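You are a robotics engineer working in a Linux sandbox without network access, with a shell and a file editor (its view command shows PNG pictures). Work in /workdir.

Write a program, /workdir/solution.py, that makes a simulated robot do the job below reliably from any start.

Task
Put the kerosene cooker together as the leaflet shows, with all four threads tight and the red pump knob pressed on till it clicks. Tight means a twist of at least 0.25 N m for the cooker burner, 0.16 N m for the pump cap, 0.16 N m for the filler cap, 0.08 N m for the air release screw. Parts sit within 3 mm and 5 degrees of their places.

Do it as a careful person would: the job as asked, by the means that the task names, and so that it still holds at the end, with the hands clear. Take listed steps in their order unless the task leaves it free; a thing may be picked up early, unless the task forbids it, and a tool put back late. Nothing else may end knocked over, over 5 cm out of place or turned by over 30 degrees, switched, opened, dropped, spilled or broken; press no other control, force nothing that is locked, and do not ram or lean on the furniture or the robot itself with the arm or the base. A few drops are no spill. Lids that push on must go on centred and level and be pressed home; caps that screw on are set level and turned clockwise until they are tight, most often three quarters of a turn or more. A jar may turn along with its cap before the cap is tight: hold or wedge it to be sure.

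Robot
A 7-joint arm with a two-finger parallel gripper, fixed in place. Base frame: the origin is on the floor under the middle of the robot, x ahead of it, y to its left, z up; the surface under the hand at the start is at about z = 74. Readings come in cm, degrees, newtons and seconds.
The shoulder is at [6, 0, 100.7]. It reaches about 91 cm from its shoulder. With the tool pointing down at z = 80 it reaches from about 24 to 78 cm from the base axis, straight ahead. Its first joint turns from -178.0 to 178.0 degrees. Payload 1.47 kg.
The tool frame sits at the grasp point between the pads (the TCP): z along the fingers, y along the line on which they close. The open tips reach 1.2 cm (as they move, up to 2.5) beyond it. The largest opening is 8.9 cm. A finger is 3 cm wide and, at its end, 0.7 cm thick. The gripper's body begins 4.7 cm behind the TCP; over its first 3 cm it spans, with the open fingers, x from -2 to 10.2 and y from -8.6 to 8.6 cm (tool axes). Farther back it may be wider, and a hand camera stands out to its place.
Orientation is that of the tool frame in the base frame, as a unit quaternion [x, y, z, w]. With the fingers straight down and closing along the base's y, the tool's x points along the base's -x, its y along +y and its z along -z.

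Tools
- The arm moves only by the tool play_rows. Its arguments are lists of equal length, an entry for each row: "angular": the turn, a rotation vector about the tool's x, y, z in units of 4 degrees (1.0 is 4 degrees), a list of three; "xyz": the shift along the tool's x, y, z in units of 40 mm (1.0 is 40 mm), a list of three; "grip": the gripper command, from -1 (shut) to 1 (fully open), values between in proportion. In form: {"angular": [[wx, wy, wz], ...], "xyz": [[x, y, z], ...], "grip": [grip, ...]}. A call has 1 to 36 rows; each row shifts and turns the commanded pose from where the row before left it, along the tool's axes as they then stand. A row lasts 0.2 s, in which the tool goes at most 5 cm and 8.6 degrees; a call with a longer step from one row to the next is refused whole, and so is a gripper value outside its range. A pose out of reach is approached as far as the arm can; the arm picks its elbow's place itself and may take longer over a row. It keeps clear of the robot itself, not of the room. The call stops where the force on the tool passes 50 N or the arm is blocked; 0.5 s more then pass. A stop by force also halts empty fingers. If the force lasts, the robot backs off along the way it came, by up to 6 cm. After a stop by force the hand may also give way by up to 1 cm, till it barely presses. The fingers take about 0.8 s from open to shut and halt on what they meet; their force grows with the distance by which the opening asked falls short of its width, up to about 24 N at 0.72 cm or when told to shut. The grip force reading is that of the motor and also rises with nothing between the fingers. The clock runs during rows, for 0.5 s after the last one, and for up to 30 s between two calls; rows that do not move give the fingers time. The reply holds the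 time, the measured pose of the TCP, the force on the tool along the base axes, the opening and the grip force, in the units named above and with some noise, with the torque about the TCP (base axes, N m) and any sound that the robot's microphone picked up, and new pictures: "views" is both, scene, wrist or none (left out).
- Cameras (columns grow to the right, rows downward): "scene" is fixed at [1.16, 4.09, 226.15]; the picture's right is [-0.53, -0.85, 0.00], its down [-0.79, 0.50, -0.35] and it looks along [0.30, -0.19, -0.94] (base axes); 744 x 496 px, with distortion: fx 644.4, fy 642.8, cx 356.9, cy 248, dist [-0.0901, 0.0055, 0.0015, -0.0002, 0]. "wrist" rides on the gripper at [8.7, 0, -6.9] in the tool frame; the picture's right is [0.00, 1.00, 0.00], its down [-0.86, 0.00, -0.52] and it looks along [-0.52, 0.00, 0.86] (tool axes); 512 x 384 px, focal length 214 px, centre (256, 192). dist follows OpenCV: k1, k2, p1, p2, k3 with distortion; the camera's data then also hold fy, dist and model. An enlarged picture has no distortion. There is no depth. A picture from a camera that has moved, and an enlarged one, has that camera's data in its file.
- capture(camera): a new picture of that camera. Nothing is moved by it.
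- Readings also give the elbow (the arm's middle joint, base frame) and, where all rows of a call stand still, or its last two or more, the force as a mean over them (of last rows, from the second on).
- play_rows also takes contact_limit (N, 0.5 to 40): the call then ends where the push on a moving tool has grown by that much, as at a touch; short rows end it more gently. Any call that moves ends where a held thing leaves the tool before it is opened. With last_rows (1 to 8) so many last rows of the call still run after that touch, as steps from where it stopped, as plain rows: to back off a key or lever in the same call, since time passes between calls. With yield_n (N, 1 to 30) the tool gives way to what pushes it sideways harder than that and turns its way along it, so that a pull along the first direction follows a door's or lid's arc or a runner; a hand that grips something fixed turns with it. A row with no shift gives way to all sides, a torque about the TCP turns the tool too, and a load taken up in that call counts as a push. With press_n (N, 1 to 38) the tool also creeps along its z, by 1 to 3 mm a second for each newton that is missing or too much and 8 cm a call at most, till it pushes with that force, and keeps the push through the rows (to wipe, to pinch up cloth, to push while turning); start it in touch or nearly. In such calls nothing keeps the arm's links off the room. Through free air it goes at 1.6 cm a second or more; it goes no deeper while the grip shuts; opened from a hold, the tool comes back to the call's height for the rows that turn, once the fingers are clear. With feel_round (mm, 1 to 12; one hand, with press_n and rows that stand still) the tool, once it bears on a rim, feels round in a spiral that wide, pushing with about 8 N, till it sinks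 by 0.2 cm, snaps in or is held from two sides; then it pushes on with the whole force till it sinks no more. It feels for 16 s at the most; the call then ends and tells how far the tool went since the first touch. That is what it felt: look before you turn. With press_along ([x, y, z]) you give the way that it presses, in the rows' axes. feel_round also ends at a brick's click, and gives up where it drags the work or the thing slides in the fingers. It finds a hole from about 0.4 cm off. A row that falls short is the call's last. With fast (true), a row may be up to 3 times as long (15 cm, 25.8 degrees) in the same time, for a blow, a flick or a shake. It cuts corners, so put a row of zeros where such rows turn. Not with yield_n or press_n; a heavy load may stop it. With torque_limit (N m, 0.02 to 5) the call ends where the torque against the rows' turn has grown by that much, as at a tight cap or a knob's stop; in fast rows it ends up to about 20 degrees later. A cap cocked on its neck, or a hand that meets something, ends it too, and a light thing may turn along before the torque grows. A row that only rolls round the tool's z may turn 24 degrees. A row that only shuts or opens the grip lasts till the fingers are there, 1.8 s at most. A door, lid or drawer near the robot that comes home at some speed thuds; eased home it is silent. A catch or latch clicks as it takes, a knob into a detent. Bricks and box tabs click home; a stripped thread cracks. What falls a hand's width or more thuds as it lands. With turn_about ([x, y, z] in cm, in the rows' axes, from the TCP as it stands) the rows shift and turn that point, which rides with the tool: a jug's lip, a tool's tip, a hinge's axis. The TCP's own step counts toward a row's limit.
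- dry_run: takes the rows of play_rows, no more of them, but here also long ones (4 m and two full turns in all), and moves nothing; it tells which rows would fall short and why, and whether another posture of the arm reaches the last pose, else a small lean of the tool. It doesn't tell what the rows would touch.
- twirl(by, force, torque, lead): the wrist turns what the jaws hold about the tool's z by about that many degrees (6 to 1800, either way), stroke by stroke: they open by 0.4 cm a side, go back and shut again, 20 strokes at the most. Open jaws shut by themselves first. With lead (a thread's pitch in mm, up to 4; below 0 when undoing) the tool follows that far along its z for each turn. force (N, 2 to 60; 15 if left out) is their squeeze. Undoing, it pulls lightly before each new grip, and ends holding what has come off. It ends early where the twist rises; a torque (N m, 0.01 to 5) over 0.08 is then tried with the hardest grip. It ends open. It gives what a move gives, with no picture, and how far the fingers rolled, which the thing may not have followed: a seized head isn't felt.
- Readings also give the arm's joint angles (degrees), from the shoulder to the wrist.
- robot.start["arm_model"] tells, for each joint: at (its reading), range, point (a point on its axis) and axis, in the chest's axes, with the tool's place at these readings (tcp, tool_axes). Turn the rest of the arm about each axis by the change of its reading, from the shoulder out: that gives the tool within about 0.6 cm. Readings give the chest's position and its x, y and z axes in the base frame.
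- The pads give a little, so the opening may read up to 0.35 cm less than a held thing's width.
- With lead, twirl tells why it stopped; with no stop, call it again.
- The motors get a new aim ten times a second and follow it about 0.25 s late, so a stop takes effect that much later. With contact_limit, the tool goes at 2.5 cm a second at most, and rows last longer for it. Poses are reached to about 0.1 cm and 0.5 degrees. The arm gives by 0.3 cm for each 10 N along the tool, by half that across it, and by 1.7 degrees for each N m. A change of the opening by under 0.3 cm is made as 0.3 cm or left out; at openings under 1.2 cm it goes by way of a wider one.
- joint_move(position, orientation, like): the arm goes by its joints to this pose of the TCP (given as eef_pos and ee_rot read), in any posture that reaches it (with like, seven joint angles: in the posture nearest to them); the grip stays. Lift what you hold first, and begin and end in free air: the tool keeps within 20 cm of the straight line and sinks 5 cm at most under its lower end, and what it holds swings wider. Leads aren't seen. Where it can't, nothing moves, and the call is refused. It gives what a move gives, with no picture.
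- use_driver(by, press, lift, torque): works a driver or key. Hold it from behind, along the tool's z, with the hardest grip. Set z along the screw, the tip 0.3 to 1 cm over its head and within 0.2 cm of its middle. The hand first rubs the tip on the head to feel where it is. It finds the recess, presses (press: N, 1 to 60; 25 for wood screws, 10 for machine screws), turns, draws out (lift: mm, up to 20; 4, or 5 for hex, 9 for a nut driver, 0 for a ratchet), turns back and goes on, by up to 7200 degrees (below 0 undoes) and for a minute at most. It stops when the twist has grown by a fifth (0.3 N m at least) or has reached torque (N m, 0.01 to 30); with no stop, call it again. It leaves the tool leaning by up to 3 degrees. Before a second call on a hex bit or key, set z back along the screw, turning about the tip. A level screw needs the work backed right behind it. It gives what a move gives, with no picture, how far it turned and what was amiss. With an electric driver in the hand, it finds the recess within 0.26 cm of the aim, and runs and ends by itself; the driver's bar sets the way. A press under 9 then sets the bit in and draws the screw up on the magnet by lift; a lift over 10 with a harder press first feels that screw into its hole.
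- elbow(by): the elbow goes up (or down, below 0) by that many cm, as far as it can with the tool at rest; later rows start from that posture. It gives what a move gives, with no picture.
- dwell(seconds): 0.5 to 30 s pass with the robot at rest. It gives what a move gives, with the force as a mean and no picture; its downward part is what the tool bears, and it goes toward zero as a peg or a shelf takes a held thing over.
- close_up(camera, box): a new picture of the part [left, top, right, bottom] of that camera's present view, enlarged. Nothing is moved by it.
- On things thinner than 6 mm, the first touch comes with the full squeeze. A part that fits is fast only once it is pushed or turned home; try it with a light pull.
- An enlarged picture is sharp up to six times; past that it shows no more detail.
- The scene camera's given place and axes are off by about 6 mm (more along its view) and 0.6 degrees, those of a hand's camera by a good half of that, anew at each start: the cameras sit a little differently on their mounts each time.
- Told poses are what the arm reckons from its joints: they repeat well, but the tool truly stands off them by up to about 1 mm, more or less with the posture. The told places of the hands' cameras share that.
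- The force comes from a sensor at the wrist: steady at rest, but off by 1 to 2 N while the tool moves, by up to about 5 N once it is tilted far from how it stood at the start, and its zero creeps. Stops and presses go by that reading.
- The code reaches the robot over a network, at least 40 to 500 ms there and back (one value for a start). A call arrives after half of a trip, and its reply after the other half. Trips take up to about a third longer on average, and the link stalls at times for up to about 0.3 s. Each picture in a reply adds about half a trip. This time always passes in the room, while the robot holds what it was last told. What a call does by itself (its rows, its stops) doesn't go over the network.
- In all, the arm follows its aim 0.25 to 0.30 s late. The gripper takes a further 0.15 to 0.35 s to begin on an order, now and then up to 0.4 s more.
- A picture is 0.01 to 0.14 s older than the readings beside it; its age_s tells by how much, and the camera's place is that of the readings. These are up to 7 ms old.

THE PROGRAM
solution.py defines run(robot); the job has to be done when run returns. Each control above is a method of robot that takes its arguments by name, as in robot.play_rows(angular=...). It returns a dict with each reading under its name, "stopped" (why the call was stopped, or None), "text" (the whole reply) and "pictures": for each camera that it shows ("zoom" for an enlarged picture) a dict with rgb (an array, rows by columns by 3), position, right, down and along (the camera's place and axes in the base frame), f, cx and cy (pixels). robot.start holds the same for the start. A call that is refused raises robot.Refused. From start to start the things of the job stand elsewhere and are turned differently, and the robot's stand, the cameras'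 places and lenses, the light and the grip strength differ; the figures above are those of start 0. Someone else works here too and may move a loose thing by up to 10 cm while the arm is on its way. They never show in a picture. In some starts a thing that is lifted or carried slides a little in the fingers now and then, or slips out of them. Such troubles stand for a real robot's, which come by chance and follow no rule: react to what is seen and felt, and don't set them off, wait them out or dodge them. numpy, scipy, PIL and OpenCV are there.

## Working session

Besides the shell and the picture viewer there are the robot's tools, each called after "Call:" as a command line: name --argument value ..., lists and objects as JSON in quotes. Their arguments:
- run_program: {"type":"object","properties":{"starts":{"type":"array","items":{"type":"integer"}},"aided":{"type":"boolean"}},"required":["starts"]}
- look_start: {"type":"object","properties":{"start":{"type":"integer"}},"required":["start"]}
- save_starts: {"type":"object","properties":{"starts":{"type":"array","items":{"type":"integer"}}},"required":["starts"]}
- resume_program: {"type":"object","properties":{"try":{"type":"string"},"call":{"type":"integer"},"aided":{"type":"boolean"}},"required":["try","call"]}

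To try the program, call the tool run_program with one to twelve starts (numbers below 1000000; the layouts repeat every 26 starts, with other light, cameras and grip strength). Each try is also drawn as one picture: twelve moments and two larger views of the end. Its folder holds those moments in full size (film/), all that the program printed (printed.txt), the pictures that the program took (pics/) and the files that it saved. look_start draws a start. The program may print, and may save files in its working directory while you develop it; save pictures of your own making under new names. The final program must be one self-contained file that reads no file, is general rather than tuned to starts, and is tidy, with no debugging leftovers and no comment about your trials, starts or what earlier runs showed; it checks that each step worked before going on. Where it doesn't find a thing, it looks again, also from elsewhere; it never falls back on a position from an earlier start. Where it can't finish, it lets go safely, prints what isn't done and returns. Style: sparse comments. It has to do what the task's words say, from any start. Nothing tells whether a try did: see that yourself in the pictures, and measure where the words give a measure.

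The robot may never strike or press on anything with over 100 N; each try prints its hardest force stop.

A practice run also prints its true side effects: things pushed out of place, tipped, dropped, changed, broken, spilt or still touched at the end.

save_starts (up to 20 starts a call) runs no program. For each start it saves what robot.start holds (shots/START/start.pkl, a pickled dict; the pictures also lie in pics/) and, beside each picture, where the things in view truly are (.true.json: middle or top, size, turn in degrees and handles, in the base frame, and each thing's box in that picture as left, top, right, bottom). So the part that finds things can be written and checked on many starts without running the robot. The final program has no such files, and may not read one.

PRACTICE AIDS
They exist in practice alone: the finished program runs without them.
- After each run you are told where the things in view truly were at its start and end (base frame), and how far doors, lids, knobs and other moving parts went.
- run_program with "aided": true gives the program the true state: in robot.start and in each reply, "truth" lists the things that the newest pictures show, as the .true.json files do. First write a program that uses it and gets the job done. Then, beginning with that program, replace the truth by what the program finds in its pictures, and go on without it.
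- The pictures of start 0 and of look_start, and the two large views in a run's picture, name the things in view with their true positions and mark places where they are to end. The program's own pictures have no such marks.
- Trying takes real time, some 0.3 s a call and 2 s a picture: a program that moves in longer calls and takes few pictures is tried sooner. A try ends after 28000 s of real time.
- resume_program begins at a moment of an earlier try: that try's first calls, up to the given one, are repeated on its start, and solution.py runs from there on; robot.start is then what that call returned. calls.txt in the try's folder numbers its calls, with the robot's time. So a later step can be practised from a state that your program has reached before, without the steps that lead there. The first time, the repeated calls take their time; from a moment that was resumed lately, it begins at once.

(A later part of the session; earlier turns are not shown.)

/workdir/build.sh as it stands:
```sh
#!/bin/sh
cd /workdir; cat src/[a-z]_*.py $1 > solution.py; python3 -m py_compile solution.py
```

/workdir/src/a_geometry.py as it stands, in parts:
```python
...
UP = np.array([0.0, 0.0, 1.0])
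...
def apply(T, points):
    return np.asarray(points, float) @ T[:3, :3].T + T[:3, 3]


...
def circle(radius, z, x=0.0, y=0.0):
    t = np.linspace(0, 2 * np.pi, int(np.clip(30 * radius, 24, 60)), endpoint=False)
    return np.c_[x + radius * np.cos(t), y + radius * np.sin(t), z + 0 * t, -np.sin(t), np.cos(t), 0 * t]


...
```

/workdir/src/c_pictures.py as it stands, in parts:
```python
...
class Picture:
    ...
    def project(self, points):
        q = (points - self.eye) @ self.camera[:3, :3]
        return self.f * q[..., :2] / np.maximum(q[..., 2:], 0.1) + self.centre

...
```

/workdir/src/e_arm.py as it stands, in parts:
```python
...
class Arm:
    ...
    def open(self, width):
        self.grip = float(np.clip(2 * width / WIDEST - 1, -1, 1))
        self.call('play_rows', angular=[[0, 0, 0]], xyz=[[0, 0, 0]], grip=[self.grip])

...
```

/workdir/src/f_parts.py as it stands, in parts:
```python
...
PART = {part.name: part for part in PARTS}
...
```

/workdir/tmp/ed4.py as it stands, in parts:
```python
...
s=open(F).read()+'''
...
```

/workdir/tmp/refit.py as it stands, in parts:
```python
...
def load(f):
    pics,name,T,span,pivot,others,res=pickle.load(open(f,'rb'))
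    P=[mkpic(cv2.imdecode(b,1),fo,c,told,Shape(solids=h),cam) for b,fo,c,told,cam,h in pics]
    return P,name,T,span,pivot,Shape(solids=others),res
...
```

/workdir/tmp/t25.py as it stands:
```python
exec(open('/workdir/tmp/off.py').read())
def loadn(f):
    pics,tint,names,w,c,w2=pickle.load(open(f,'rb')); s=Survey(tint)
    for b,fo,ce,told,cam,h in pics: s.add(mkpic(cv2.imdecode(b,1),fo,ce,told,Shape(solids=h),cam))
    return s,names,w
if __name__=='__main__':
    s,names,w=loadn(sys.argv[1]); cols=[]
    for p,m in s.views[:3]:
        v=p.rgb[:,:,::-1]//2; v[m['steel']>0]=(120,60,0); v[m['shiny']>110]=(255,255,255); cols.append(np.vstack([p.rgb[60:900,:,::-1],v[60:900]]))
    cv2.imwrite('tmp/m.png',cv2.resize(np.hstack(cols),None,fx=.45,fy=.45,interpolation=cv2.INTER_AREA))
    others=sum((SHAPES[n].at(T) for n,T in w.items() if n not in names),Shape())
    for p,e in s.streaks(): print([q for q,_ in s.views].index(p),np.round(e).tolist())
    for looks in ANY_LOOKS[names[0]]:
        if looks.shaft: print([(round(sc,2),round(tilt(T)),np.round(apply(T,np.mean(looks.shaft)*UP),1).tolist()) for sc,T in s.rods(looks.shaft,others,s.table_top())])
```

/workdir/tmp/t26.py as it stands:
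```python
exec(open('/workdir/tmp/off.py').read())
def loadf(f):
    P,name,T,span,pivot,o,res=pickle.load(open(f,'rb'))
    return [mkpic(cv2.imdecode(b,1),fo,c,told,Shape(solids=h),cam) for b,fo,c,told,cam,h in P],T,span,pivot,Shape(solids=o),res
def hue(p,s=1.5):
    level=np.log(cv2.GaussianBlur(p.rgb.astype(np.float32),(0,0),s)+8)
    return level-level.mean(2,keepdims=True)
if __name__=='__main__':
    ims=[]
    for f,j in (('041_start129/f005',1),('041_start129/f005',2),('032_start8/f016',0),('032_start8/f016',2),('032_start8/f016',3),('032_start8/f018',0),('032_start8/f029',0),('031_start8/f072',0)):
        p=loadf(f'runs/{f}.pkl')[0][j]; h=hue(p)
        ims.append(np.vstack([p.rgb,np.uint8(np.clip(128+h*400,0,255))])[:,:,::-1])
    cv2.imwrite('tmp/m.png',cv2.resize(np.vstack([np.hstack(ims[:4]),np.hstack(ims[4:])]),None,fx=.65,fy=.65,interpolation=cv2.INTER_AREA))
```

Call:
run_program --starts '[4,19,26,32,33,47,50,140]' --aided true

```text
start 4: the program ran to its end; ended at 1329 s after 787 calls; force stops 0; side effects: none; picture: runs/051_start4/film.png
truly, at the start (base frame, cm): kerosene cooker body middle [49.1, -1.7, 80.1], turned -85.0 degrees; spirit cup middle [51.7, 44.7, 74.7], turned 56.0 degrees; inner burner cap middle [30.2, 31.3, 75.2], turned -7.0 degrees; outer burner cap middle [33.8, -3.0, 75.6], turned -61.0 degrees; wind ring middle [38.3, 31.7, 75.3], turned -106.0 degrees; cooker leg middle [49.4, 36.1, 81.6], turned -92.0 degrees; cooker leg middle [49.2, 30.8, 81.6], turned -92.0 degrees; cooker leg middle [49.0, 25.4, 81.6], turned -92.0 degrees; cooker leg middle [48.8, 20.1, 81.6], turned -92.0 degrees; pan support middle [54.6, -35.5, 75.0], turned 178.0 degrees; pump plunger middle [39.8, -25.6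, 79.5], turned -123.0 degrees; cooker burner middle [63.7, 37.2, 76.9], turned 97.0 degrees; pump cap middle [28.8, -21.5, 74.7], turned 158.0 degrees; pump knob middle [32.5, -43.6, 75.0], turned -6.0 degrees; filler cap middle [40.1, -55.8, 74.8], turned 152.0 degrees; air release screw middle [38.3, -36.2, 74.7], turned -90.0 degrees
truly, at the end (base frame, cm): kerosene cooker body middle [49.1, -1.7, 80.1], turned -85.0 degrees; spirit cup middle [51.7, 44.7, 74.7], turned 56.0 degrees; inner burner cap middle [30.2, 31.3, 75.2], turned -7.0 degrees; outer burner cap middle [33.8, -3.0, 75.6], turned -61.0 degrees; wind ring middle [38.3, 31.7, 75.3], turned -106.0 degrees; cooker leg middle [56.6, -1.9, 82.2], turned -130.0 degrees; cooker leg middle [41.7, -3.1, 82.2], turned 97.0 degrees; cooker leg middle [55.4, 13.1, 82.2], turned -114.0 degrees; cooker leg middle [40.4, 11.9, 82.2], turned -100.0 degrees; pan support middle [48.6, 5.0, 89.0], turned -175.0 degrees; pump plunger middle [51.2, -20.1, 74.8], turned -88.0 degrees; cooker burner middle [63.7, 37.2, 76.9], turned 97.0 degrees; pump cap middle [28.8, -21.5, 74.7], turned 158.0 degrees; pump knob middle [32.5, -43.6, 75.0], turned -6.0 degrees; filler cap middle [40.1, -55.8, 74.8], turned 152.0 degrees; air release screw middle [43.4, -12.7, 87.1], turned -115.0 degrees

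start 19: the program ran to its end; ended at 1328 s after 851 calls; force stops 0; side effects: none; picture: runs/051_start19/film.png
truly, at the start (base frame, cm): kerosene cooker body middle [50.7, 6.5, 80.1], turned -104.0 degrees; spirit cup middle [37.0, 31.8, 74.7], turned 80.0 degrees; inner burner cap middle [36.8, 47.2, 75.2], turned 78.0 degrees; outer burner cap middle [30.8, 1.5, 75.6], turned -27.0 degrees; wind ring middle [32.4, 20.5, 75.3], turned -98.0 degrees; cooker leg middle [51.6, 47.0, 81.6], turned -88.0 degrees; cooker leg middle [51.8, 41.8, 81.6], turned -88.0 degrees; cooker leg middle [52.1, 36.4, 81.6], turned -88.0 degrees; cooker leg middle [52.3, 31.1, 81.6], turned -88.0 degrees; pan support middle [53.9, -34.8, 75.0], turned -6.0 degrees; pump plunger middle [34.1, -20.5, 79.5], turned -74.0 degrees; cooker burner middle [74.2, 33.8, 76.9], turned 32.0 degrees; pump cap middle [30.1, -9.2, 74.7], turned -132.0 degrees; pump knob middle [33.2, -36.1, 75.0], turned -66.0 degrees; filler cap middle [52.8, -18.0, 74.8], turned -8.0 degrees; air release screw middle [46.7, -19.1, 74.7], turned -137.0 degrees
truly, at the end (base frame, cm): kerosene cooker body middle [50.7, 6.5, 80.1], turned -104.0 degrees; spirit cup middle [37.0, 31.8, 74.7], turned 80.0 degrees; inner burner cap middle [36.8, 47.2, 75.2], turned 78.0 degrees; outer burner cap middle [30.8, 1.5, 75.6], turned -27.0 degrees; wind ring middle [32.2, 20.6, 75.3], turned -98.0 degrees; cooker leg middle [57.8, 4.0, 82.2], turned -147.0 degrees; cooker leg middle [43.3, 7.6, 82.2], turned 98.0 degrees; cooker leg middle [61.4, 18.5, 82.2], turned 5.0 degrees; cooker leg middle [46.9, 22.2, 82.2], turned -97.0 degrees; pan support middle [52.3, 13.1, 89.0], turned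 -14.0 degrees; pump plunger middle [54.0, -5.0, 84.9], turned 102.0 degrees; cooker burner middle [74.2, 33.8, 76.9], turned 32.0 degrees; pump cap middle [30.1, -9.2, 74.7], turned -132.0 degrees; pump knob middle [33.2, -36.1, 75.0], turned -66.0 degrees; filler cap middle [52.8, -18.0, 74.8], turned -8.0 degrees; air release screw middle [41.8, -2.0, 87.1], turned -89.0 degrees

start 26: the program ran to its end; ended at 1801 s after 1014 calls; force stops 0; side effects: none; picture: runs/051_start26/film.png
truly, at the start (base frame, cm): kerosene cooker body middle [40.1, -34.7, 80.1], turned -46.0 degrees; spirit cup middle [58.6, -2.3, 74.7], turned 133.0 degrees; inner burner cap middle [56.5, 9.6, 75.2], turned 145.0 degrees; outer burner cap middle [88.5, -1.8, 75.6], turned 103.0 degrees; wind ring middle [76.3, 13.3, 75.3], turned 55.0 degrees; cooker leg middle [72.6, -3.7, 81.6], turned -116.0 degrees; cooker leg middle [70.3, -8.5, 81.6], turned -116.0 degrees; cooker leg middle [67.9, -13.3, 81.6], turned -116.0 degrees; cooker leg middle [65.6, -18.1, 81.6], turned -116.0 degrees; pan support middle [28.5, -66.9, 75.0], turned 156.0 degrees; pump plunger middle [15.8, -34.3, 79.5], turned -151.0 degrees; cooker burner middle [45.8, -17.9, 76.9], turned 29.0 degrees; pump cap middle [23.7, -41.8, 74.7], turned 23.0 degrees; pump knob middle [17.6, -50.4, 75.0], turned -27.0 degrees; filler cap middle [29.4, -18.5, 74.8], turned -126.0 degrees; air release screw middle [10.3, -50.8, 74.7], turned 44.0 degrees
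truly, at the end (base frame, cm): kerosene cooker body middle [40.1, -34.7, 80.1], turned -46.0 degrees; spirit cup middle [58.6, -2.3, 74.7], turned 133.0 degrees; inner burner cap middle [56.5, 9.6, 75.2], turned 145.0 degrees; outer burner cap middle [88.5, -1.8, 75.6], turned 103.0 degrees; wind ring middle [76.3, 13.3, 75.3], turned 55.0 degrees; cooker leg middle [46.1, -30.1, 82.2], turned -150.0 degrees; cooker leg middle [35.3, -40.4, 82.2], turned -77.0 degrees; cooker leg middle [35.7, -19.2, 82.2], turned 28.0 degrees; cooker leg middle [24.9, -29.6, 82.2], turned -164.0 degrees; pan support middle [35.4, -29.7, 89.0], turned -136.0 degrees; pump plunger middle [33.5, -46.7, 74.8], turned -159.0 degrees; cooker burner middle [45.3, -17.5, 76.9], turned 25.0 degrees; pump cap middle [23.7, -41.8, 74.7], turned 23.0 degrees; pump knob middle [17.6, -50.4, 75.0], turned -27.0 degrees; filler cap middle [58.3, -18.0, 74.8], turned -109.0 degrees; air release screw middle [36.0, -45.7, 74.7], turned 82.0 degrees

start 32: the program ran to its end; ended at 2099 s after 1125 calls; force stops 0; side effects: none; picture: runs/051_start32/film.png
truly, at the start (base frame, cm): kerosene cooker body middle [48.2, -8.2, 80.1], turned -78.0 degrees; spirit cup middle [30.6, -4.4, 74.7], turned -174.0 degrees; inner burner cap middle [60.7, 29.0, 75.2], turned 59.0 degrees; outer burner cap middle [61.2, 14.3, 75.6], turned 53.0 degrees; wind ring middle [39.6, 17.5, 75.3], turned 73.0 degrees; cooker leg middle [50.8, 32.2, 81.6], turned -98.0 degrees; cooker leg middle [50.0, 26.9, 81.6], turned -98.0 degrees; cooker leg middle [49.2, 21.6, 81.6], turned -98.0 degrees; cooker leg middle [48.4, 16.3, 81.6], turned -98.0 degrees; pan support middle [53.4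, -48.8, 75.0], turned 11.0 degrees; pump plunger middle [34.5, -38.4, 79.5], turned -85.0 degrees; cooker burner middle [39.8, 36.2, 76.9], turned -2.0 degrees; pump cap middle [30.1, -22.0, 74.7], turned 47.0 degrees; pump knob middle [43.7, -33.7, 75.0], turned 3.0 degrees; filler cap middle [33.8, -31.1, 74.8], turned -36.0 degrees; air release screw middle [29.5, -45.2, 74.7], turned -132.0 degrees
truly, at the end (base frame, cm): kerosene cooker body middle [48.2, -8.2, 80.1], turned -78.0 degrees; spirit cup middle [30.6, -4.4, 74.7], turned -174.0 degrees; inner burner cap middle [60.7, 29.0, 75.2], turned 59.0 degrees; outer burner cap middle [61.2, 14.3, 75.6], turned 53.0 degrees; wind ring middle [39.6, 17.5, 75.3], turned 73.0 degrees; cooker leg middle [55.6, -7.3, 82.2], turned -138.0 degrees; cooker leg middle [41.0, -10.5, 82.2], turned -118.0 degrees; cooker leg middle [52.4, 7.4, 82.2], turned 69.0 degrees; cooker leg middle [37.8, 4.2, 82.2], turned -178.0 degrees; pan support middle [46.8, -1.6, 89.0], turned 102.0 degrees; pump plunger middle [56.2, -17.1, 84.9], turned 144.0 degrees; cooker burner middle [39.8, 36.2, 76.9], turned -2.0 degrees; pump cap middle [30.1, -22.0, 74.7], turned 47.0 degrees; pump knob middle [43.7, -33.7, 75.0], turned 3.0 degrees; filler cap middle [33.8, -31.1, 74.8], turned -36.0 degrees; air release screw middle [47.5, 26.0, 78.9], turned -59.0 degrees

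start 33: the program ran to its end; ended at 1783 s after 1242 calls; force stops 0; side effects: none; picture: runs/051_start33/film.png
truly, at the start (base frame, cm): kerosene cooker body middle [48.1, 37.3, 80.1], turned -153.0 degrees; spirit cup middle [40.6, 76.7, 74.7], turned -152.0 degrees; inner burner cap middle [48.1, 65.1, 75.2], turned 15.0 degrees; outer burner cap middle [11.8, 55.0, 75.6], turned 84.0 degrees; wind ring middle [25.8, 45.5, 75.3], turned -19.0 degrees; cooker leg middle [20.4, 67.3, 81.6], turned -36.0 degrees; cooker leg middle [24.7, 64.2, 81.6], turned -36.0 degrees; cooker leg middle [29.1, 61.0, 81.6], turned -36.0 degrees; cooker leg middle [33.4, 57.9, 81.6], turned -36.0 degrees; pan support middle [84.9, 10.3, 75.0], turned -122.0 degrees; pump plunger middle [60.4, 11.5, 79.5], turned -54.0 degrees; cooker burner middle [8.2, 62.9, 76.9], turned -161.0 degrees; pump cap middle [69.2, 27.4, 74.7], turned -70.0 degrees; pump knob middle [69.9, 1.6, 75.0], turned -98.0 degrees; filler cap middle [53.9, 16.7, 74.8], turned 48.0 degrees; air release screw middle [61.8, 23.5, 74.7], turned -43.0 degrees
truly, at the end (base frame, cm): kerosene cooker body middle [48.1, 37.3, 80.1], turned -153.0 degrees; spirit cup middle [40.6, 76.7, 74.7], turned -152.0 degrees; inner burner cap middle [48.1, 65.2, 75.2], turned 15.0 degrees; outer burner cap middle [11.8, 55.0, 75.6], turned 84.0 degrees; wind ring middle [25.8, 45.5, 75.3], turned -19.0 degrees; cooker leg middle [50.8, 30.2, 82.2], turned -94.0 degrees; cooker leg middle [53.0, 59.6, 74.6], turned 54.0 degrees; cooker leg middle [15.9, 46.7, 74.6], turned -12.0 degrees; cooker leg middle [57.4, 50.4, 82.2], turned -148.0 degrees; pan support middle [84.9, 10.3, 75.0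], turned -122.0 degrees; pump plunger middle [46.1, 13.1, 74.8], turned 108.0 degrees; cooker burner middle [8.2, 62.9, 76.9], turned -161.0 degrees; pump cap middle [69.2, 27.4, 74.7], turned -70.0 degrees; pump knob middle [69.9, 1.6, 75.0], turned -98.0 degrees; filler cap middle [53.9, 16.7, 74.8], turned 48.0 degrees; air release screw middle [46.4, 35.3, 74.7], turned 113.0 degrees

start 47: the program ran to its end; ended at 1428 s after 792 calls; force stops 0; side effects: none; picture: runs/051_start47/film.png
truly, at the start (base frame, cm): kerosene cooker body middle [57.3, 8.9, 80.1], turned 3.0 degrees; spirit cup middle [52.1, 51.8, 74.7], turned -175.0 degrees; inner burner cap middle [72.1, 52.2, 75.2], turned -140.0 degrees; outer burner cap middle [40.5, 55.0, 75.6], turned 108.0 degrees; wind ring middle [51.0, 36.3, 75.3], turned -140.0 degrees; cooker leg middle [62.2, 43.9, 81.6], turned -83.0 degrees; cooker leg middle [62.8, 38.7, 81.6], turned -83.0 degrees; cooker leg middle [63.5, 33.3, 81.6], turned -83.0 degrees; cooker leg middle [64.1, 28.1, 81.6], turned -83.0 degrees; pan support middle [63.3, -14.1, 75.0], turned -86.0 degrees; pump plunger middle [44.1, -19.9, 79.5], turned -116.0 degrees; cooker burner middle [52.1, 24.9, 76.9], turned 172.0 degrees; pump cap middle [54.8, -37.8, 74.7], turned 138.0 degrees; pump knob middle [47.6, -5.2, 75.0], turned -107.0 degrees; filler cap middle [66.3, -26.8, 74.8], turned -98.0 degrees; air release screw middle [40.7, -35.2, 74.7], turned 156.0 degrees
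truly, at the end (base frame, cm): kerosene cooker body middle [57.3, 8.9, 80.1], turned 3.0 degrees; spirit cup middle [52.1, 51.8, 74.7], turned -175.0 degrees; inner burner cap middle [72.1, 52.2, 75.2], turned -140.0 degrees; outer burner cap middle [40.5, 55.0, 75.6], turned 108.0 degrees; wind ring middle [51.0, 36.3, 75.3], turned -140.0 degrees; cooker leg middle [57.7, 16.4, 82.2], turned -102.0 degrees; cooker leg middle [62.8, 2.2, 75.3], turned 3.0 degrees; cooker leg middle [42.7, 15.6, 82.2], turned -85.0 degrees; cooker leg middle [61.7, 15.4, 75.2], turned -46.0 degrees; pan support middle [63.3, -14.1, 75.0], turned -86.0 degrees; pump plunger middle [67.4, 15.4, 84.9], turned 7.0 degrees; cooker burner middle [52.1, 24.9, 76.9], turned 172.0 degrees; pump cap middle [54.8, -37.8, 74.7], turned 138.0 degrees; pump knob middle [48.7, -27.2, 75.0], turned -135.0 degrees; filler cap middle [66.3, -26.8, 74.8], turned -98.0 degrees; air release screw middle [48.3, -30.2, 74.8], turned 27.0 degrees

start 50: the program ran to its end; ended at 1678 s after 1009 calls; force stops 0; side effects: none; picture: runs/051_start50/film.png
truly, at the start (base frame, cm): kerosene cooker body middle [55.8, 34.6, 80.1], turned 147.0 degrees; spirit cup middle [20.8, 38.4, 74.7], turned -152.0 degrees; inner burner cap middle [19.0, 77.0, 75.2], turned 67.0 degrees; outer burner cap middle [37.6, 60.0, 75.6], turned -28.0 degrees; wind ring middle [31.8, 65.6, 75.3], turned -81.0 degrees; cooker leg middle [20.5, 63.7, 81.6], turned -61.0 degrees; cooker leg middle [23.2, 59.1, 81.6], turned -61.0 degrees; cooker leg middle [25.8, 54.4, 81.6], turned -61.0 degrees; cooker leg middle [28.4, 49.7, 81.6], turned -61.0 degrees; pan support middle [81.1, 12.7,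 75.0], turned 171.0 degrees; pump plunger middle [54.5, 4.5, 79.5], turned -27.0 degrees; cooker burner middle [8.2, 53.2, 76.9], turned 141.0 degrees; pump cap middle [34.7, 26.6, 74.7], turned -59.0 degrees; pump knob middle [41.8, 18.1, 75.0], turned -7.0 degrees; filler cap middle [67.2, 1.9, 74.8], turned -79.0 degrees; air release screw middle [62.4, -3.1, 74.7], turned 95.0 degrees
truly, at the end (base frame, cm): kerosene cooker body middle [55.8, 34.6, 80.1], turned 147.0 degrees; spirit cup middle [20.8, 38.4, 74.7], turned -152.0 degrees; inner burner cap middle [19.0, 77.0, 75.2], turned 67.0 degrees; outer burner cap middle [37.7, 60.3, 75.6], turned -27.0 degrees; wind ring middle [30.9, 66.5, 75.3], turned -65.0 degrees; cooker leg middle [51.1, 28.7, 82.2], turned -107.0 degrees; cooker leg middle [59.2, 41.3, 82.2], turned 9.0 degrees; cooker leg middle [63.7, 20.6, 82.2], turned -156.0 degrees; cooker leg middle [68.7, 42.8, 74.6], turned 15.0 degrees; pan support middle [81.1, 12.7, 75.0], turned 171.0 degrees; pump plunger middle [43.7, 35.2, 84.9], turned 167.0 degrees; cooker burner middle [8.2, 53.2, 76.9], turned 141.0 degrees; pump cap middle [34.7, 26.6, 74.7], turned -59.0 degrees; pump knob middle [41.8, 18.1, 75.0], turned -7.0 degrees; filler cap middle [67.2, 1.9, 74.8], turned -79.0 degrees; air release screw middle [50.5, 45.8, 87.1], turned 133.0 degrees

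start 140: the program ran to its end; ended at 1549 s after 837 calls; force stops 0; side effects: none; picture: runs/051_start140/film.png
truly, at the start (base frame, cm): kerosene cooker body middle [42.0, 43.9, 80.1], turned -42.0 degrees; spirit cup middle [21.3, 53.6, 74.7], turned 133.0 degrees; inner burner cap middle [3.6, 53.6, 75.2], turned 56.0 degrees; outer burner cap middle [11.9, 46.9, 75.6], turned 18.0 degrees; wind ring middle [29.8, 31.3, 75.3], turned -48.0 degrees; cooker leg middle [4.4, 71.3, 81.6], turned -38.0 degrees; cooker leg middle [8.5, 68.1, 81.6], turned -38.0 degrees; cooker leg middle [12.8, 64.7, 81.6], turned -38.0 degrees; cooker leg middle [16.9, 61.4, 81.6], turned -38.0 degrees; pan support middle [68.8, 22.0, 75.0], turned 26.0 degrees; pump plunger middle [49.9, 14.5, 79.5], turned -79.0 degrees; cooker burner middle [23.1, 69.7, 76.9], turned -164.0 degrees; pump cap middle [55.0, 4.1, 74.7], turned 140.0 degrees; pump knob middle [34.1, 12.1, 75.0], turned 7.0 degrees; filler cap middle [34.5, 21.6, 74.8], turned 53.0 degrees; air release screw middle [40.0, 16.0, 74.7], turned 128.0 degrees
truly, at the end (base frame, cm): kerosene cooker body middle [42.0, 43.9, 80.1], turned -42.0 degrees; spirit cup middle [20.9, 53.7, 74.7], turned 129.0 degrees; inner burner cap middle [3.6, 53.6, 75.2], turned 56.0 degrees; outer burner cap middle [11.9, 46.9, 75.6], turned 18.0 degrees; wind ring middle [29.8, 31.3, 75.3], turned -48.0 degrees; cooker leg middle [47.5, 49.0, 82.2], turned -87.0 degrees; cooker leg middle [37.5, 37.8, 82.2], turned -144.0 degrees; cooker leg middle [36.3, 59.0, 82.2], turned 165.0 degrees; cooker leg middle [26.3, 47.8, 82.2], turned 74.0 degrees; pan support middle [36.9, 48.4, 89.0], turned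 48.0 degrees; pump plunger middle [54.2, 32.4, 74.8], turned 149.0 degrees; cooker burner middle [23.2, 69.8, 76.9], turned -165.0 degrees; pump cap middle [55.0, 4.1, 74.7], turned 140.0 degrees; pump knob middle [34.1, 12.1, 75.0], turned 7.0 degrees; filler cap middle [34.5, 21.6, 74.8], turned 53.0 degrees; air release screw middle [45.4, 32.0, 87.1], turned -57.0 degrees
```

```bash
cd /workdir; for s in 4 19 26 32 33 47 50 140; do echo "-- $s"; grep -h RESULT runs/051_start$s/log.txt | grep -v ' - => ok' | cut -c8-130; done
```

```text
-- 4
leg 1 tilt 90 cz 0.6 gap 3.1 went 5 => ok 313 s
leg 2 tilt 0 cz 7.6 gap 4.0 went 8 => ok 111 s
leg 3 tilt 90 cz 0.6 gap 5.6 went 10 => ok 263 s
air screw tilt 0 cz 1.3 gap 7.5 went 8 => ok 216 s
plunger tilt 91 cz 0.8 gap 4.3 went 2 => FAILED something is in the way (stopped in row 9: the for 210 s
-- 19
leg 1 tilt 0 cz 7.6 gap 4.0 went 8 => ok 152 s
leg 2 tilt 90 cz 0.6 gap 8.5 went 10 => ok 216 s
leg 3 tilt 90 cz 0.6 gap 0.7 went 13 => ok 213 s
air screw tilt 0 cz 1.3 gap 3.4 went 5 => ok 210 s
plunger tilt 91 cz 0.8 gap 2.9 went 4 => ok 351 s
-- 26
leg 1 tilt 101 cz 2.5 gap 1.9 went 5 => ok 417 s
leg 2 tilt 90 cz 0.6 gap 5.8 went 11 => ok 239 s
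leg 3 tilt 90 cz 0.6 gap 1.0 went 3 => ok 242 s
air screw tilt 112 cz 0.7 gap 2.1 went 7 => FAILED something is in the way (stopped in row 2: the for 340 s
plunger tilt 91 cz 0.8 gap 1.2 went 7 => FAILED the plunger is not where it was 359 s
-- 32
leg 1 tilt 65 cz 3.4 gap 3.3 went 6 => ok 383 s
leg 2 tilt 90 cz 0.6 gap 3.6 went 6 => ok 252 s
leg 3 tilt 70 cz 2.9 gap 1.1 went 9 => ok 400 s
air screw tilt 0 cz 4.9 gap 1.3 went 7 => FAILED the air screw is not where it was 561 s
plunger tilt 91 cz 0.8 gap 3.5 went 13 => ok 285 s
-- 33
leg 1 tilt 90 cz 0.6 gap 8.0 went 2 => ok 291 s
leg 2 tilt 111 cz 2.8 gap 3.8 went 5 => FAILED the leg 2 is out of reach 252 s
leg 3 tilt 90 cz 0.6 gap 3.4 went 17 => FAILED the leg 3 is out of reach 98 s
air screw tilt 112 cz 0.7 gap 1.3 went 9 => FAILED the air screw is not where it was 534 s
plunger tilt 91 cz 0.8 gap 6.4 went 6 => FAILED search 484 s
-- 47
leg 1 tilt 70 cz 2.9 gap 0.6 went 5 => FAILED the leg 1 is out of reach 171 s
leg 2 tilt 112 cz 2.9 gap 3.3 went 5 => ok 259 s
leg 3 tilt 84 cz 1.3 gap 0.3 went 4 => FAILED something is in the way (stopped in row 9: the for 176 s
air screw tilt 112 cz 0.7 gap 2.8 went 11 => FAILED the air screw is not where it was 473 s
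plunger tilt 42 cz 4.1 gap 1.4 went 5 => ok 231 s
-- 50
leg 1 tilt 90 cz 0.6 gap 2.8 went 10 => FAILED the leg 1 is out of reach 129 s
leg 2 tilt 68 cz 3.1 gap 0.9 went 3 => ok 215 s
leg 3 tilt 90 cz 0.6 gap 1.6 went 4 => ok 260 s
air screw tilt 112 cz 0.7 gap 5.0 went 10 => ok 598 s
plunger tilt 60 cz 3.1 gap 0.5 went 5 => ok 354 s
-- 140
leg 1 tilt 101 cz 1.7 gap 1.1 went 5 => ok 290 s
leg 2 tilt 90 cz 0.6 gap 1.5 went 7 => ok 286 s
leg 3 tilt 90 cz 1.8 gap 0.8 went 1 => ok 271 s
air screw tilt 0 cz 1.3 gap 4.8 went 4 => ok 285 s
plunger tilt 91 cz 0.8 gap 2.8 went 2 => FAILED something is in the way (stopped in row 5: the for 199 s
```

```bash
cd /workdir; cat tmp/sec.py | head -30; python3 tmp/sec.py 051_start4 plunger 3 32 190; python3 tmp/sec.py 051_start140 plunger 3 30 190
```

```text
import sys,re
run,part=sys.argv[1:3]; a=int(sys.argv[3]) if len(sys.argv)>3 else 0; n=int(sys.argv[4]) if len(sys.argv)>4 else 40; W=int(sys.argv[5]) if len(sys.argv)>5 else 150
L=open(f'/workdir/runs/{run}/log.txt').read().split('\n'); on=False; out=[]; call=0; seen=False
for l in L:
    if l=='== '+part: on=True
    if not on: continue
    if l.startswith('RESULT') or l.startswith('Traceback'): out.append(l); break
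    if l.startswith('DROP'): out=[]
    m=re.match(r'    \. (\d+) [\d.]+s (\w+) (\d*) (\{.*?\})? ?(\[.*?\]) F (\[.*?\]) M \[.*?\] o ([-\d.]+) [-\d.]+ (\[\'q.*?\])? ?(.*)',l)
    if m:
        call=m[1]
        if m[9].strip() and 'elbow'!=m[2]: out.append(f' .{m[1]} {m[3]}r {m[5]} F{m[6]} o{m[7]} {m[9][2:62]}')
        continue
    if l.startswith('## saved') or l.startswith('-- viewpoint'): continue
    l=re.sub(r' [\d.]+cpu','',l).replace('score ','').replace(part,'@').replace(', ',',').replace('!! TROUBLE',f'!! #{call}')
    out.append(l)
print('\n'.join(x[:W] for x in out[a:a+n]))
-- note 692 missing [] {'block': [39.9,-25.6,57,0]}
  fit 86 @ 0.05 n 96 x [-0.01,0.06] at [39.85,-25.58,74.6]
  fit 87 @ 0.12 n 96 x [1.61,-3.07] at [41.47,-28.71,78.0]
-- note 724 missing [] {'@': [59.2,-20.0,-88,90]}
  fit 88 @@ 0.19 n 255 x [0.25,0.92,-0.42] at [59.58,-20.21,75.47] tilt 90
  fit 89 @@ 0.49 n 235 x [0.08,0.36,-0.03] at [46.33,-20.3,74.91] tilt 90
-- free_spot @ [36.4,-41.1]
-- plan @ ((0,-6),[-22.0,53.0,77.0,24.0,0.0])
  fit 90 @@ 0.68 n 98 x [-0.08,-0.0,-0.05] at [46.27,-20.3,74.88] tilt 91
 .739 9r [54.58, -20.28, 79.89] F[-0.4, -2.8, 1.5] o1.44 stopped in row 9: the force on the tool change']
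@: something is in the way (stopped in row 9: the force on the tool changed by as much as was asked)
!! #739 something is in the way (stopped in row 9: the force on the tool changed by as much as was asked)
-- free_spot @ [36.4,-41.1]
-- plan @ ((0,-3),[-24.0,50.0,77.0,26.0,-0.0])
  fit 91 @@ 0.68 n 96 x [-0.01,0.02,-0.05] at [46.26,-20.28,74.88] tilt 91
 .746 9r [51.57, -20.21, 80.16] F[-0.1, -0.3, 0.5] o1.48 stopped in row 9: the force on the tool change']
@: something is in the way (stopped in row 9: the force on the tool changed by as much as was asked)
!! #746 something is in the way (stopped in row 9: the force on the tool changed by as much as was asked)
-- free_spot @ [36.4,-41.1]
-- plan @ ((0,-6),[-22.0,52.0,77.0,24.0,-0.0])
  fit 92 @@ 0.69 n 98 x [0.01,-0.03,0.08] at [46.27,-20.31,74.88] tilt 91
 .753 9r [54.58, -20.12, 80.08] F[0.6, -0.5, 0.0] o1.48 stopped in row 9: the force on the tool change']
@: something is in the way (stopped in row 9: the force on the tool changed by as much as was asked)
!! #753 something is in the way (stopped in row 9: the force on the tool changed by as much as was asked)
-- free_spot @ [36.4,-41.1]
-- plan @ ((0,-3),[-24.0,50.0,77.0,26.0,0.0])
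  fit 93 @@ 0.69 n 96 x [-0.01,0.03,0.0] at [46.26,-20.28,74.88] tilt 91
 .760 9r [51.52, -20.19, 80.17] F[0.9, -1.7, 1.1] o1.48 stopped in row 9: the force on the tool change']
@: something is in the way (stopped in row 9: the force on the tool changed by as much as was asked)
!! #760 something is in the way (stopped in row 9: the force on the tool changed by as much as was asked)
-- free_spot @ [36.4,-41.1]
-- plan @ ((0,0),[-25.0,47.0,77.0,27.0,0.0])
-- note 771 missing [] {'@': [58.0,39.2,-29,90]}
  fit 93 @@ 0.27 n 207 x [0.19,0.32,-0.19] at [58.21,39.31,74.87] tilt 90
  fit 94 @@ 0.52 n 245 x [-0.05,0.41,0.04] at [51.86,28.02,74.96] tilt 90
-- free_spot @ [56.0,-10.2]
-- plan @ ((0,0),[32.0,55.0,77.0,29.0,42.0])
  fit 95 @@ 0.56 n 92 x [-0.05,-0.04,1.71] at [51.88,27.97,74.88] tilt 91
 .787 11r [52.62, 28.91, 81.32] F[1.4, -3.0, 2.6] o2.51 stopped in row 8: the force on the tool change']
@: something is in the way (stopped in row 8: the force on the tool changed by as much as was asked)
!! #787 something is in the way (stopped in row 8: the force on the tool changed by as much as was asked)
-- free_spot @ [56.0,-10.2]
-- plan @ ((0,-3),[34.0,57.0,77.0,29.0,42.0])
  fit 96 @@ 0.57 n 90 x [0.01,0.0,0.0] at [51.89,27.97,74.88] tilt 91
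 .795 11r [53.89, 31.61, 83.53] F[1.1, -1.5, 1.2] o1.49 stopped in row 3: the force on the tool change']
@: something is in the way (stopped in row 3: the force on the tool changed by as much as was asked)
!! #795 something is in the way (stopped in row 3: the force on the tool changed by as much as was asked)
-- free_spot @ [56.0,-10.2]
-- plan @ ((0,0),[32.0,55.0,77.0,31.0,42.0])
  fit 97 @@ 0.53 n 90 x [-0.01,-0.01,-0.07] at [51.88,27.97,74.88] tilt 91
 .802 11r [52.63, 28.93, 82.47] F[1.6, -2.2, -0.5] o2.43 stopped in row 5: the force on the tool change']
@: something is in the way (stopped in row 5: the force on the tool changed by as much as was asked)
!! #802 something is in the way (stopped in row 5: the force on the tool changed by as much as was asked)
-- free_spot @ [56.0,-10.2]
-- plan @ ((0,0),[33.0,56.0,77.0,30.0,8.0])
  fit 98 @@ 0.64 n 92 x [-0.01,0.01,-0.04] at [51.87,27.98,74.88] tilt 91
 .809 10r [53.0, 29.88, 83.41] F[0.8, -2.2, 0.3] o2.43 stopped in row 3: the force on the tool change']
@: something is in the way (stopped in row 3: the force on the tool changed by as much as was asked)
!! #809 something is in the way (stopped in row 3: the force on the tool changed by as much as was asked)
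-- free_spot @ [56.0,-10.2]
-- plan @ ((0,-3),[34.0,58.0,77.0,29.0,15.0])
  fit 99 @@ 0.65 n 94 x [0.01,-0.02,0.04] at [51.87,27.95,74.88] tilt 91
```

```bash
cd /workdir && for s in 4 26 33 47 50 140 32; do grep -h '^DROP' runs/051_start$s/log.txt | awk -v s=$s '{print s, $0}' | cut -c1-130; done | grep -E '^(4 DROP plunger|26 DROP (air|plun)|33 DROP (leg [23]|air|plun)|47 DROP (leg [13]|air)|50 DROP (leg 1|air)|140 DROP plun|32 DROP air)'; python3 tmp/sec.py 051_start26 'air screw' 0 16 150;  python3 tmp/sec.py 051_start26 'plunger' 3 14 150; python3 tmp/sec.py 051_start32 'air screw' 0 10 150; python3 tmp/sec.py 051_start47 'air screw' 0 22 150
```

```text
4 DROP plunger tilt 91 cz 0.8 gap 4.3 went 2 at [51.2, -20.1, 74.8] inbody [25.0, 1.0]
26 DROP air screw tilt 112 cz 0.7 gap 2.1 went 7 at [36.0, -45.7, 74.7] inbody [12.0, -11.0]
26 DROP plunger tilt 91 cz 0.8 gap 1.2 went 7 at [33.5, -46.7, 74.8] inbody [11.0, -13.0]
33 DROP leg 2 tilt 111 cz 2.8 gap 3.8 went 5 at [38.1, 53.7, 76.8] inbody [8.0, -19.0]
33 DROP leg 3 tilt 90 cz 0.6 gap 3.4 went 17 at [53.0, 59.6, 74.6] inbody [-8.0, -18.0]
33 DROP air screw tilt 112 cz 0.7 gap 1.3 went 9 at [46.4, 35.3, 74.7] inbody [9.0, 1.0]
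33 DROP plunger tilt 91 cz 0.8 gap 6.4 went 6 at [57.9, 23.5, 74.8] inbody [4.0, 17.0]
47 DROP leg 1 tilt 70 cz 2.9 gap 0.6 went 5 at [62.5, 13.6, 76.9] inbody [12.0, 4.0]
47 DROP leg 3 tilt 84 cz 1.3 gap 0.3 went 4 at [62.8, 2.2, 75.3] inbody [12.0, -7.0]
47 DROP air screw tilt 112 cz 0.7 gap 2.8 went 11 at [46.8, -31.4, 74.7] inbody [-6.0, -40.0]
50 DROP leg 1 tilt 90 cz 0.6 gap 2.8 went 10 at [68.7, 42.8, 74.6] inbody [0.0, -14.0]
50 DROP air screw tilt 112 cz 0.7 gap 5.0 went 10 at [41.4, 49.7, 74.7] inbody [27.0, -5.0]
140 DROP plunger tilt 91 cz 0.8 gap 2.8 went 2 at [54.2, 32.4, 74.8] inbody [24.0, -0.0]
32 DROP air screw tilt 0 cz 4.9 gap 1.3 went 7 at [47.5, 26.0, 78.9] inbody [-27.0, 7.0]
DROP @ tilt 112 cz 0.7 gap 2.1 went 7 at [36.0,-45.7,74.7] inbody [12.0,-11.0]
@: the @ is not where it was
!! #710 the @ is not where it was
  fit 83 @ 0.2 n 130 x [0.1,-0.44,-77.48] at [42.69,-47.29,85.8]
-- note 732 missing [] {'@': [34.8,-45.6,81,112]}
  fit 84 @ 0.26 n 93 x [-1.41,1.58,80.75] at [38.08,-46.36,74.0]
  fit 85 @ 0.7 n 152 x [0.0,-0.06,-131.13] at [34.81,-45.6,75.21] tilt 112
  fit 86 @ 0.36 n 176 x [-0.14,0.16,-139.95] at [35.0,-45.49,74.83] tilt 90
  fit 87 @ 0.33 n 160 x [-0.15,1.05,-63.44] at [36.12,-47.65,74.76] tilt 69
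-- free_spot @ [6.0,-52.9]
-- plan @ ((0,0),[-56.0,55.0,77.0,-132.0,0.0])
 .742 5r [36.73, -46.0, 84.15] F[1.1, -2.7, 1.5] o4.6 stopped in row 5: the force on the tool change']
@: stopped on the way (stopped in row 5: the force on the tool changed by as much as was asked)
!! #742 stopped on the way (stopped in row 5: the force on the tool changed by as much as was asked)
-- free_spot @ [6.0,-52.9]
-- plan @ ((0,0),[-56.0,55.0,77.0,-132.0,0.0])
-- note 825 missing [] {'@': [36.4,-54.1,-158,90]}
  fit 93 @@ 0.13 n 245 x [-0.03,-0.31,-0.05] at [36.45,-54.18,74.24] tilt 90
  fit 94 @@ 0.56 n 216 x [0.27,0.43,-0.05] at [31.77,-42.16,74.98] tilt 90
-- free_spot @ [10.9,-50.8]
-- plan @ ((0,0),[-59.0,52.0,77.0,-9.0,-16.0])
  fit 95 @@ 0.71 n 96 x [-0.09,0.04,-1.51] at [31.74,-42.11,74.88] tilt 91
  fit 96 @@ 0.67 n 92 x [-0.04,0.02,0.14] at [31.69,-42.09,74.88] tilt 91
 .843 8r [32.5, -44.22, 78.77] F[0.0, 0.1, 0.2] o3.28 stopped in row 4: the force on the tool change']
@: the @ is not where it was
!! #843 the @ is not where it was
-- note 870 missing [] {'@': [36.4,-54.1,-158,90]}
  fit 97 @@ 0.13 n 244 x [0.18,0.04,-0.21] at [36.32,-54.4,74.59] tilt 90
  fit 98 @@ 0.56 n 218 x [0.18,0.37,-0.06] at [31.75,-42.16,74.92] tilt 90
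-- free_spot @ [10.9,-50.8]
DROP @ tilt 0 cz 4.9 gap 1.3 went 7 at [47.5,26.0,78.9] inbody [-27.0,7.0]
@: the @ is not where it was
!! #802 the @ is not where it was
-- note 820 missing [] {'@': [47.7,-4.2,-83,0]}
  fit 79 @ 0.19 n 144 x [-1.82,1.94,-71.95] at [49.82,-2.61,74.0]
  fit 80 @ 0.21 n 70 x [-1.24,-1.7,112.9] at [45.79,-1.68,75.21] tilt 112
  fit 81 @ 0.33 n 67 x [-2.1,-1.01,-74.77] at [47.13,-3.31,74.83] tilt 90
  fit 82 @ 0.25 n 70 x [0.81,-1.74,-158.25] at [44.74,-5.19,74.76] tilt 69
-- note 843 missing [] {'@': [40.3,40.1,-17,112]}
  fit 83 @ 0.18 n 224 x [0.39,-0.09,28.37] at [40.18,38.64,74.0]
DROP @ tilt 112 cz 0.7 gap 2.8 went 11 at [46.8,-31.4,74.7] inbody [-6.0,-40.0]
@: the @ is not where it was
!! #489 the @ is not where it was
-- note 507 missing [] {'@': [47.9,-32.0,-118,112]}
  fit 44 @ 0.14 n 254 x [-0.69,-0.93,8.83] at [46.56,-30.33,74.0]
  fit 45 @ 0.61 n 306 x [0.01,-0.04,9.04] at [47.89,-32.0,75.21] tilt 112
  fit 46 @ 0.3 n 312 x [-0.07,0.13,8.43] at [48.15,-32.1,74.83] tilt 90
  fit 47 @ 0.2 n 293 x [-0.49,0.17,19.79] at [48.46,-31.53,74.76] tilt 69
-- free_spot @ [45.3,-35.4]
-- plan @ ((0,0),[-38.0,51.0,77.0,9.0,-0.0])
  fit 48 @ 0.66 n 156 x [-0.01,-0.0,-0.33] at [47.87,-32.01,75.21] tilt 112
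  fit 49 @ 0.66 n 155 x [0.02,-0.0,0.12] at [47.9,-32.01,75.21] tilt 112
 .523 10r [46.3, -31.12, 77.57] F[0.5, 0.6, -0.5] o3.81 stopped in row 9: the force on the tool change']
@: the @ is not where it was
!! #523 the @ is not where it was
-- note 540 missing [] {'@': [47.9,-32.0,-120,112]}
  fit 50 @ 0.14 n 257 x [-0.69,-0.89,9.61] at [46.55,-30.36,74.0]
  fit 51 @ 0.63 n 306 x [-0.0,0.0,8.78] at [47.89,-32.02,75.21] tilt 112
  fit 52 @ 0.27 n 312 x [-0.0,0.17,7.78] at [48.09,-32.19,74.83] tilt 90
  fit 53 @ 0.21 n 287 x [-0.71,0.25,8.65] at [48.52,-31.62,74.76] tilt 69
-- free_spot @ [45.3,-35.4]
-- plan @ ((0,0),[-38.0,51.0,77.0,9.0,0.0])
```

```bash
cd /workdir && python3 tmp/sec.py 051_start33 'leg 2' 3 16 130;  python3 tmp/sec.py 051_start33 'leg 3' 3 6 130; python3 tmp/sec.py 051_start47 'leg 1' 3 12 130; python3 tmp/sec.py 051_start50 'leg 1' 3 8 130; python3 tmp/sec.py 051_start33 'plunger' 3 16 130
```

```text
-- note 270 missing [] {'holder': [26.9,62.6,144,0]}
  fit 20 leg 1 0.11 n 97 x [0.07,0.18] at [29.16,61.18,74.6]
  fit 21 leg 1 0.12 n 121 x [0.14,0.3] at [29.23,61.3,77.6]
-- note 302 missing [] {'@': [33.5,58.5,44,110]}
-- free_spot @ [17.4,53.8]
-- plan @ ((0,0),[59.0,62.0,79.0,75.0,20.0])
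  fit 22 leg 1 0.44 n 78 x [0.03] at [17.37,53.81,79.61] tilt 90
  fit 23 leg 1 0.52 n 78 x [0.03,-0.0,-0.77] at [17.38,53.81,79.7] tilt 91
  fit 24 leg 1 0.5 n 78 x [-0.07,0.02,-0.08,-0.46] at [17.36,53.74,79.59] tilt 91
 .326 9r [16.04, 46.92, 76.73] F[-0.4, 0.3, 0.1] o1.16 stopped in row 7: the force on the tool change']
-- note 353 missing [] {'@': [17.8,54.8,-12,90]}
-- note 387 missing ['@'] {}
-- note 421 missing [] {'@': [62.6,47.6,-161,130]}
-- free_spot @ [17.4,53.8]
@: the @ is out of reach
!! #430 the @ is out of reach
  fit 27 leg 1 0.1 n 96 x [0.5,0.45] at [44.54,44.02,75.2]
-- note 490 missing [] {'@': [58.7,55.4,-127,90]}
-- free_spot @ [20.2,53.1]
@: the @ is out of reach
!! #497 the @ is out of reach
-- free_spot @ [20.2,53.1]
-- note 127 missing [] {'@': [76.5,36.3,-16,57]}
-- free_spot @ [44.9,38.9]
@: the @ is out of reach
!! #134 the @ is out of reach
-- free_spot @ [44.9,38.9]
@: the @ is out of reach
!! #137 the @ is out of reach
-- free_spot @ [44.9,38.9]
@: the @ is out of reach
!! #138 the @ is out of reach
-- free_spot @ [44.9,38.9]
@: the @ is out of reach
-- note 108 missing [] {'@': [67.0,49.8,15,90]}
-- free_spot @ [36.0,46.1]
@: the @ is out of reach
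!! #115 the @ is out of reach
-- free_spot @ [36.0,46.1]
@: the @ is out of reach
!! #118 the @ is out of reach
-- free_spot @ [36.0,46.1]
-- note 806 missing [] {'block': [60.4,11.4,36,0]}
  fit 77 @ 0.12 n 96 x [-0.01,0.07] at [60.4,11.51,74.6]
  fit 78 @ 0.22 n 95 x [3.28,-1.66] at [63.68,9.79,78.0]
-- note 838 missing [] {'@': [57.5,31.4,3,90]}
  fit 79 @@ 0.34 n 291 x [-0.01,0.24,0.01] at [57.47,31.37,74.79] tilt 90
  fit 80 @@ 0.67 n 286 x [0.01,0.24,-0.11] at [58.13,18.49,74.79] tilt 90
-- free_spot @ [50.9,14.6]
-- plan @ ((0,0),[22.0,56.0,77.0,-109.0,-0.0])
  fit 81 @@ 0.62 n 112 x [0.08,-0.06,0.72] at [58.23,18.45,74.88] tilt 91
  fit 82 @@ 0.59 n 105 x [0.02,0.0,-0.71] at [58.22,18.45,74.88] tilt 91
  fit 83 @@ 0.37 n 81 x [0.17] at [50.93,14.75,79.94] tilt 91
  fit 84 @@ 0.37 n 81 x [0.18,0.03,3.0] at [50.93,14.75,79.86] tilt 88
  fit 85 @@ 0.37 n 81 x [0.05,0.18,0.07,1.62] at [50.98,14.77,79.95] tilt 89
 .866 10r [48.86, 13.85, 76.61] F[-0.4, -0.3, -1.0] o1.68 stopped in row 8: the force on the tool change']
-- note 893 missing [] {'@': [66.5,26.4,0,0]}
  fit 86 @ 0.08 n 192 x [1.95,1.8] at [68.98,25.36,74.0]
```

```bash
cd /workdir && ls runs/051_start33/n0353* runs/051_start33/n0893* runs/051_start47/n0127*; cat tmp/t38.py | head -30; cat tmp/t36.py | head -30; grep -n 'close_up' runs/051_start33/calls.txt | awk '$1+0>=0' | sed -n 1,1p; ls runs/051_start33/pics | sed -n 1,3p; ls runs/051_start33/pics | wc -l
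```

```text
runs/051_start33/n0353_1.pkl
runs/051_start33/n0893_1.pkl
runs/051_start47/n0127_1.pkl
exec(open('/workdir/tmp/t26.py').read().split('if __name')[0])
import re
for run in sys.argv[1:]:
  fits=[l for l in open(f'runs/{run}/log.txt') if l.startswith('  fit')]; out=[]
  for l in fits:
    m=re.match(r'  fit (\d+) (leg 1|plunger) score \S+ n \d+ x \[(\S+)\] at',l)
    if not m: continue
    P,T,span,pivot,o,res=loadf(f'runs/{run}/f{int(m[1]):03d}.pkl'); sh=SHAPES[m[2]]
    best=locate(P,sh,T,span,pivot=pivot,others=o); b=best
    sunk,slid=(locate(P,sh,T,[x,.12,2.6,0,12,0],pivot=pivot,others=o,cost=[.35,0,.12/2.6,0,.025,0]) for x in (0,.8))
    if sunk.score>max(best.score,CLEAR) and (abs(sunk.x[2])>.12 or abs(sunk.x[4])>1.5): best=sunk
    if slid.score>max(best.score+.08,CLEAR): best=slid
    out.append(f'{best.score:.2f}'+('' if best is b else str(np.round(best.x[[0,2,4]],1).tolist())))
  print(run,' '.join(out))
__name__='x'; exec(open('/workdir/tmp/t25.py').read())
import re
for run in sys.argv[1:]:
    L=open(f'runs/{run}/log.txt').read().split('\n'); want=None
    for l in L:
        if l.startswith('DROP') and ('leg' in l or 'plunger' in l) and 'unseen' not in l:
            m=re.match(r'DROP (.*) tilt (\d+).* at (\[.*?\])',l); want=m[1],int(m[2]),np.array(eval(m[3]))
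        elif want and l.startswith('-- note') and want[0] in l and 'holder' not in l:
            f=f'runs/{run}/n{int(l.split()[2]):04d}_1.pkl'; s,names,w=loadn(f); name=names[0]
            r=s.find({name:Shape()},sum((SHAPES[n].at(T) for n,T in w.items() if n!=name),Shape()),ANY_LOOKS,w).get(name)
            print(run[9:],want[0],want[1],'->','none' if r is None else (round(tilt(r)),np.round(apply(r,PART[name].height/2*UP)-want[2],1).tolist()),end=' | '); want=None
    print()
3:3 6.8 s close_up
000_scene.json
000_scene.png
000_wrist.json
1236
```

```bash
cd /workdir && cat tmp/t25.py | head -40; cat > tmp/shown.py <<'EOF'
# shown.py out  n.pkl...  : overview pictures of notes, with the found pose
__name__='x'; exec(open('/workdir/tmp/t25.py').read())
rows=[]
for f in sys.argv[2:]:
    pics,tint,names,w,c,after=pickle.load(open(f,'rb')); s,names,w=loadn(f); row=[]
    for p,m in s.views[:3]:
        im=p.rgb[:,:,::-1].copy(); T=after[names[0]]
        for u in p.project(apply(T,np.outer(np.linspace(0,PART[names[0]].height,8),UP))): cv2.circle(im,tuple(np.round(u).astype(int)),5,(255,255,0),-1)
        row.append(cv2.resize(im,(440,495),interpolation=cv2.INTER_AREA))
    rows.append(np.hstack(row+[0*row[0]]*(3-len(row))))
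cv2.imwrite(sys.argv[1],np.vstack(rows))
EOF
./build.sh; python3 tmp/shown.py tmp/m.png runs/051_start33/n0353_1.pkl runs/051_start33/n0893_1.pkl runs/051_start47/n0127_1.pkl
```

```text
exec(open('/workdir/tmp/off.py').read())
def loadn(f):
    pics,tint,names,w,c,w2=pickle.load(open(f,'rb')); s=Survey(tint)
    for b,fo,ce,told,cam,h in pics: s.add(mkpic(cv2.imdecode(b,1),fo,ce,told,Shape(solids=h),cam))
    return s,names,w
if __name__=='__main__':
    s,names,w=loadn(sys.argv[1]); cols=[]
    for p,m in s.views[:3]:
        v=p.rgb[:,:,::-1]//2; v[m['steel']>0]=(120,60,0); v[m['shiny']>110]=(255,255,255); cols.append(np.vstack([p.rgb[60:900,:,::-1],v[60:900]]))
    cv2.imwrite('tmp/m.png',cv2.resize(np.hstack(cols),None,fx=.45,fy=.45,interpolation=cv2.INTER_AREA))
    others=sum((SHAPES[n].at(T) for n,T in w.items() if n not in names),Shape())
    for p,e in s.streaks(): print([q for q,_ in s.views].index(p),np.round(e).tolist())
    for looks in ANY_LOOKS[names[0]]:
        if looks.shaft: print([(round(sc,2),round(tilt(T)),np.round(apply(T,np.mean(looks.shaft)*UP),1).tolist()) for sc,T in s.rods(looks.shaft,others,s.table_top())])
```

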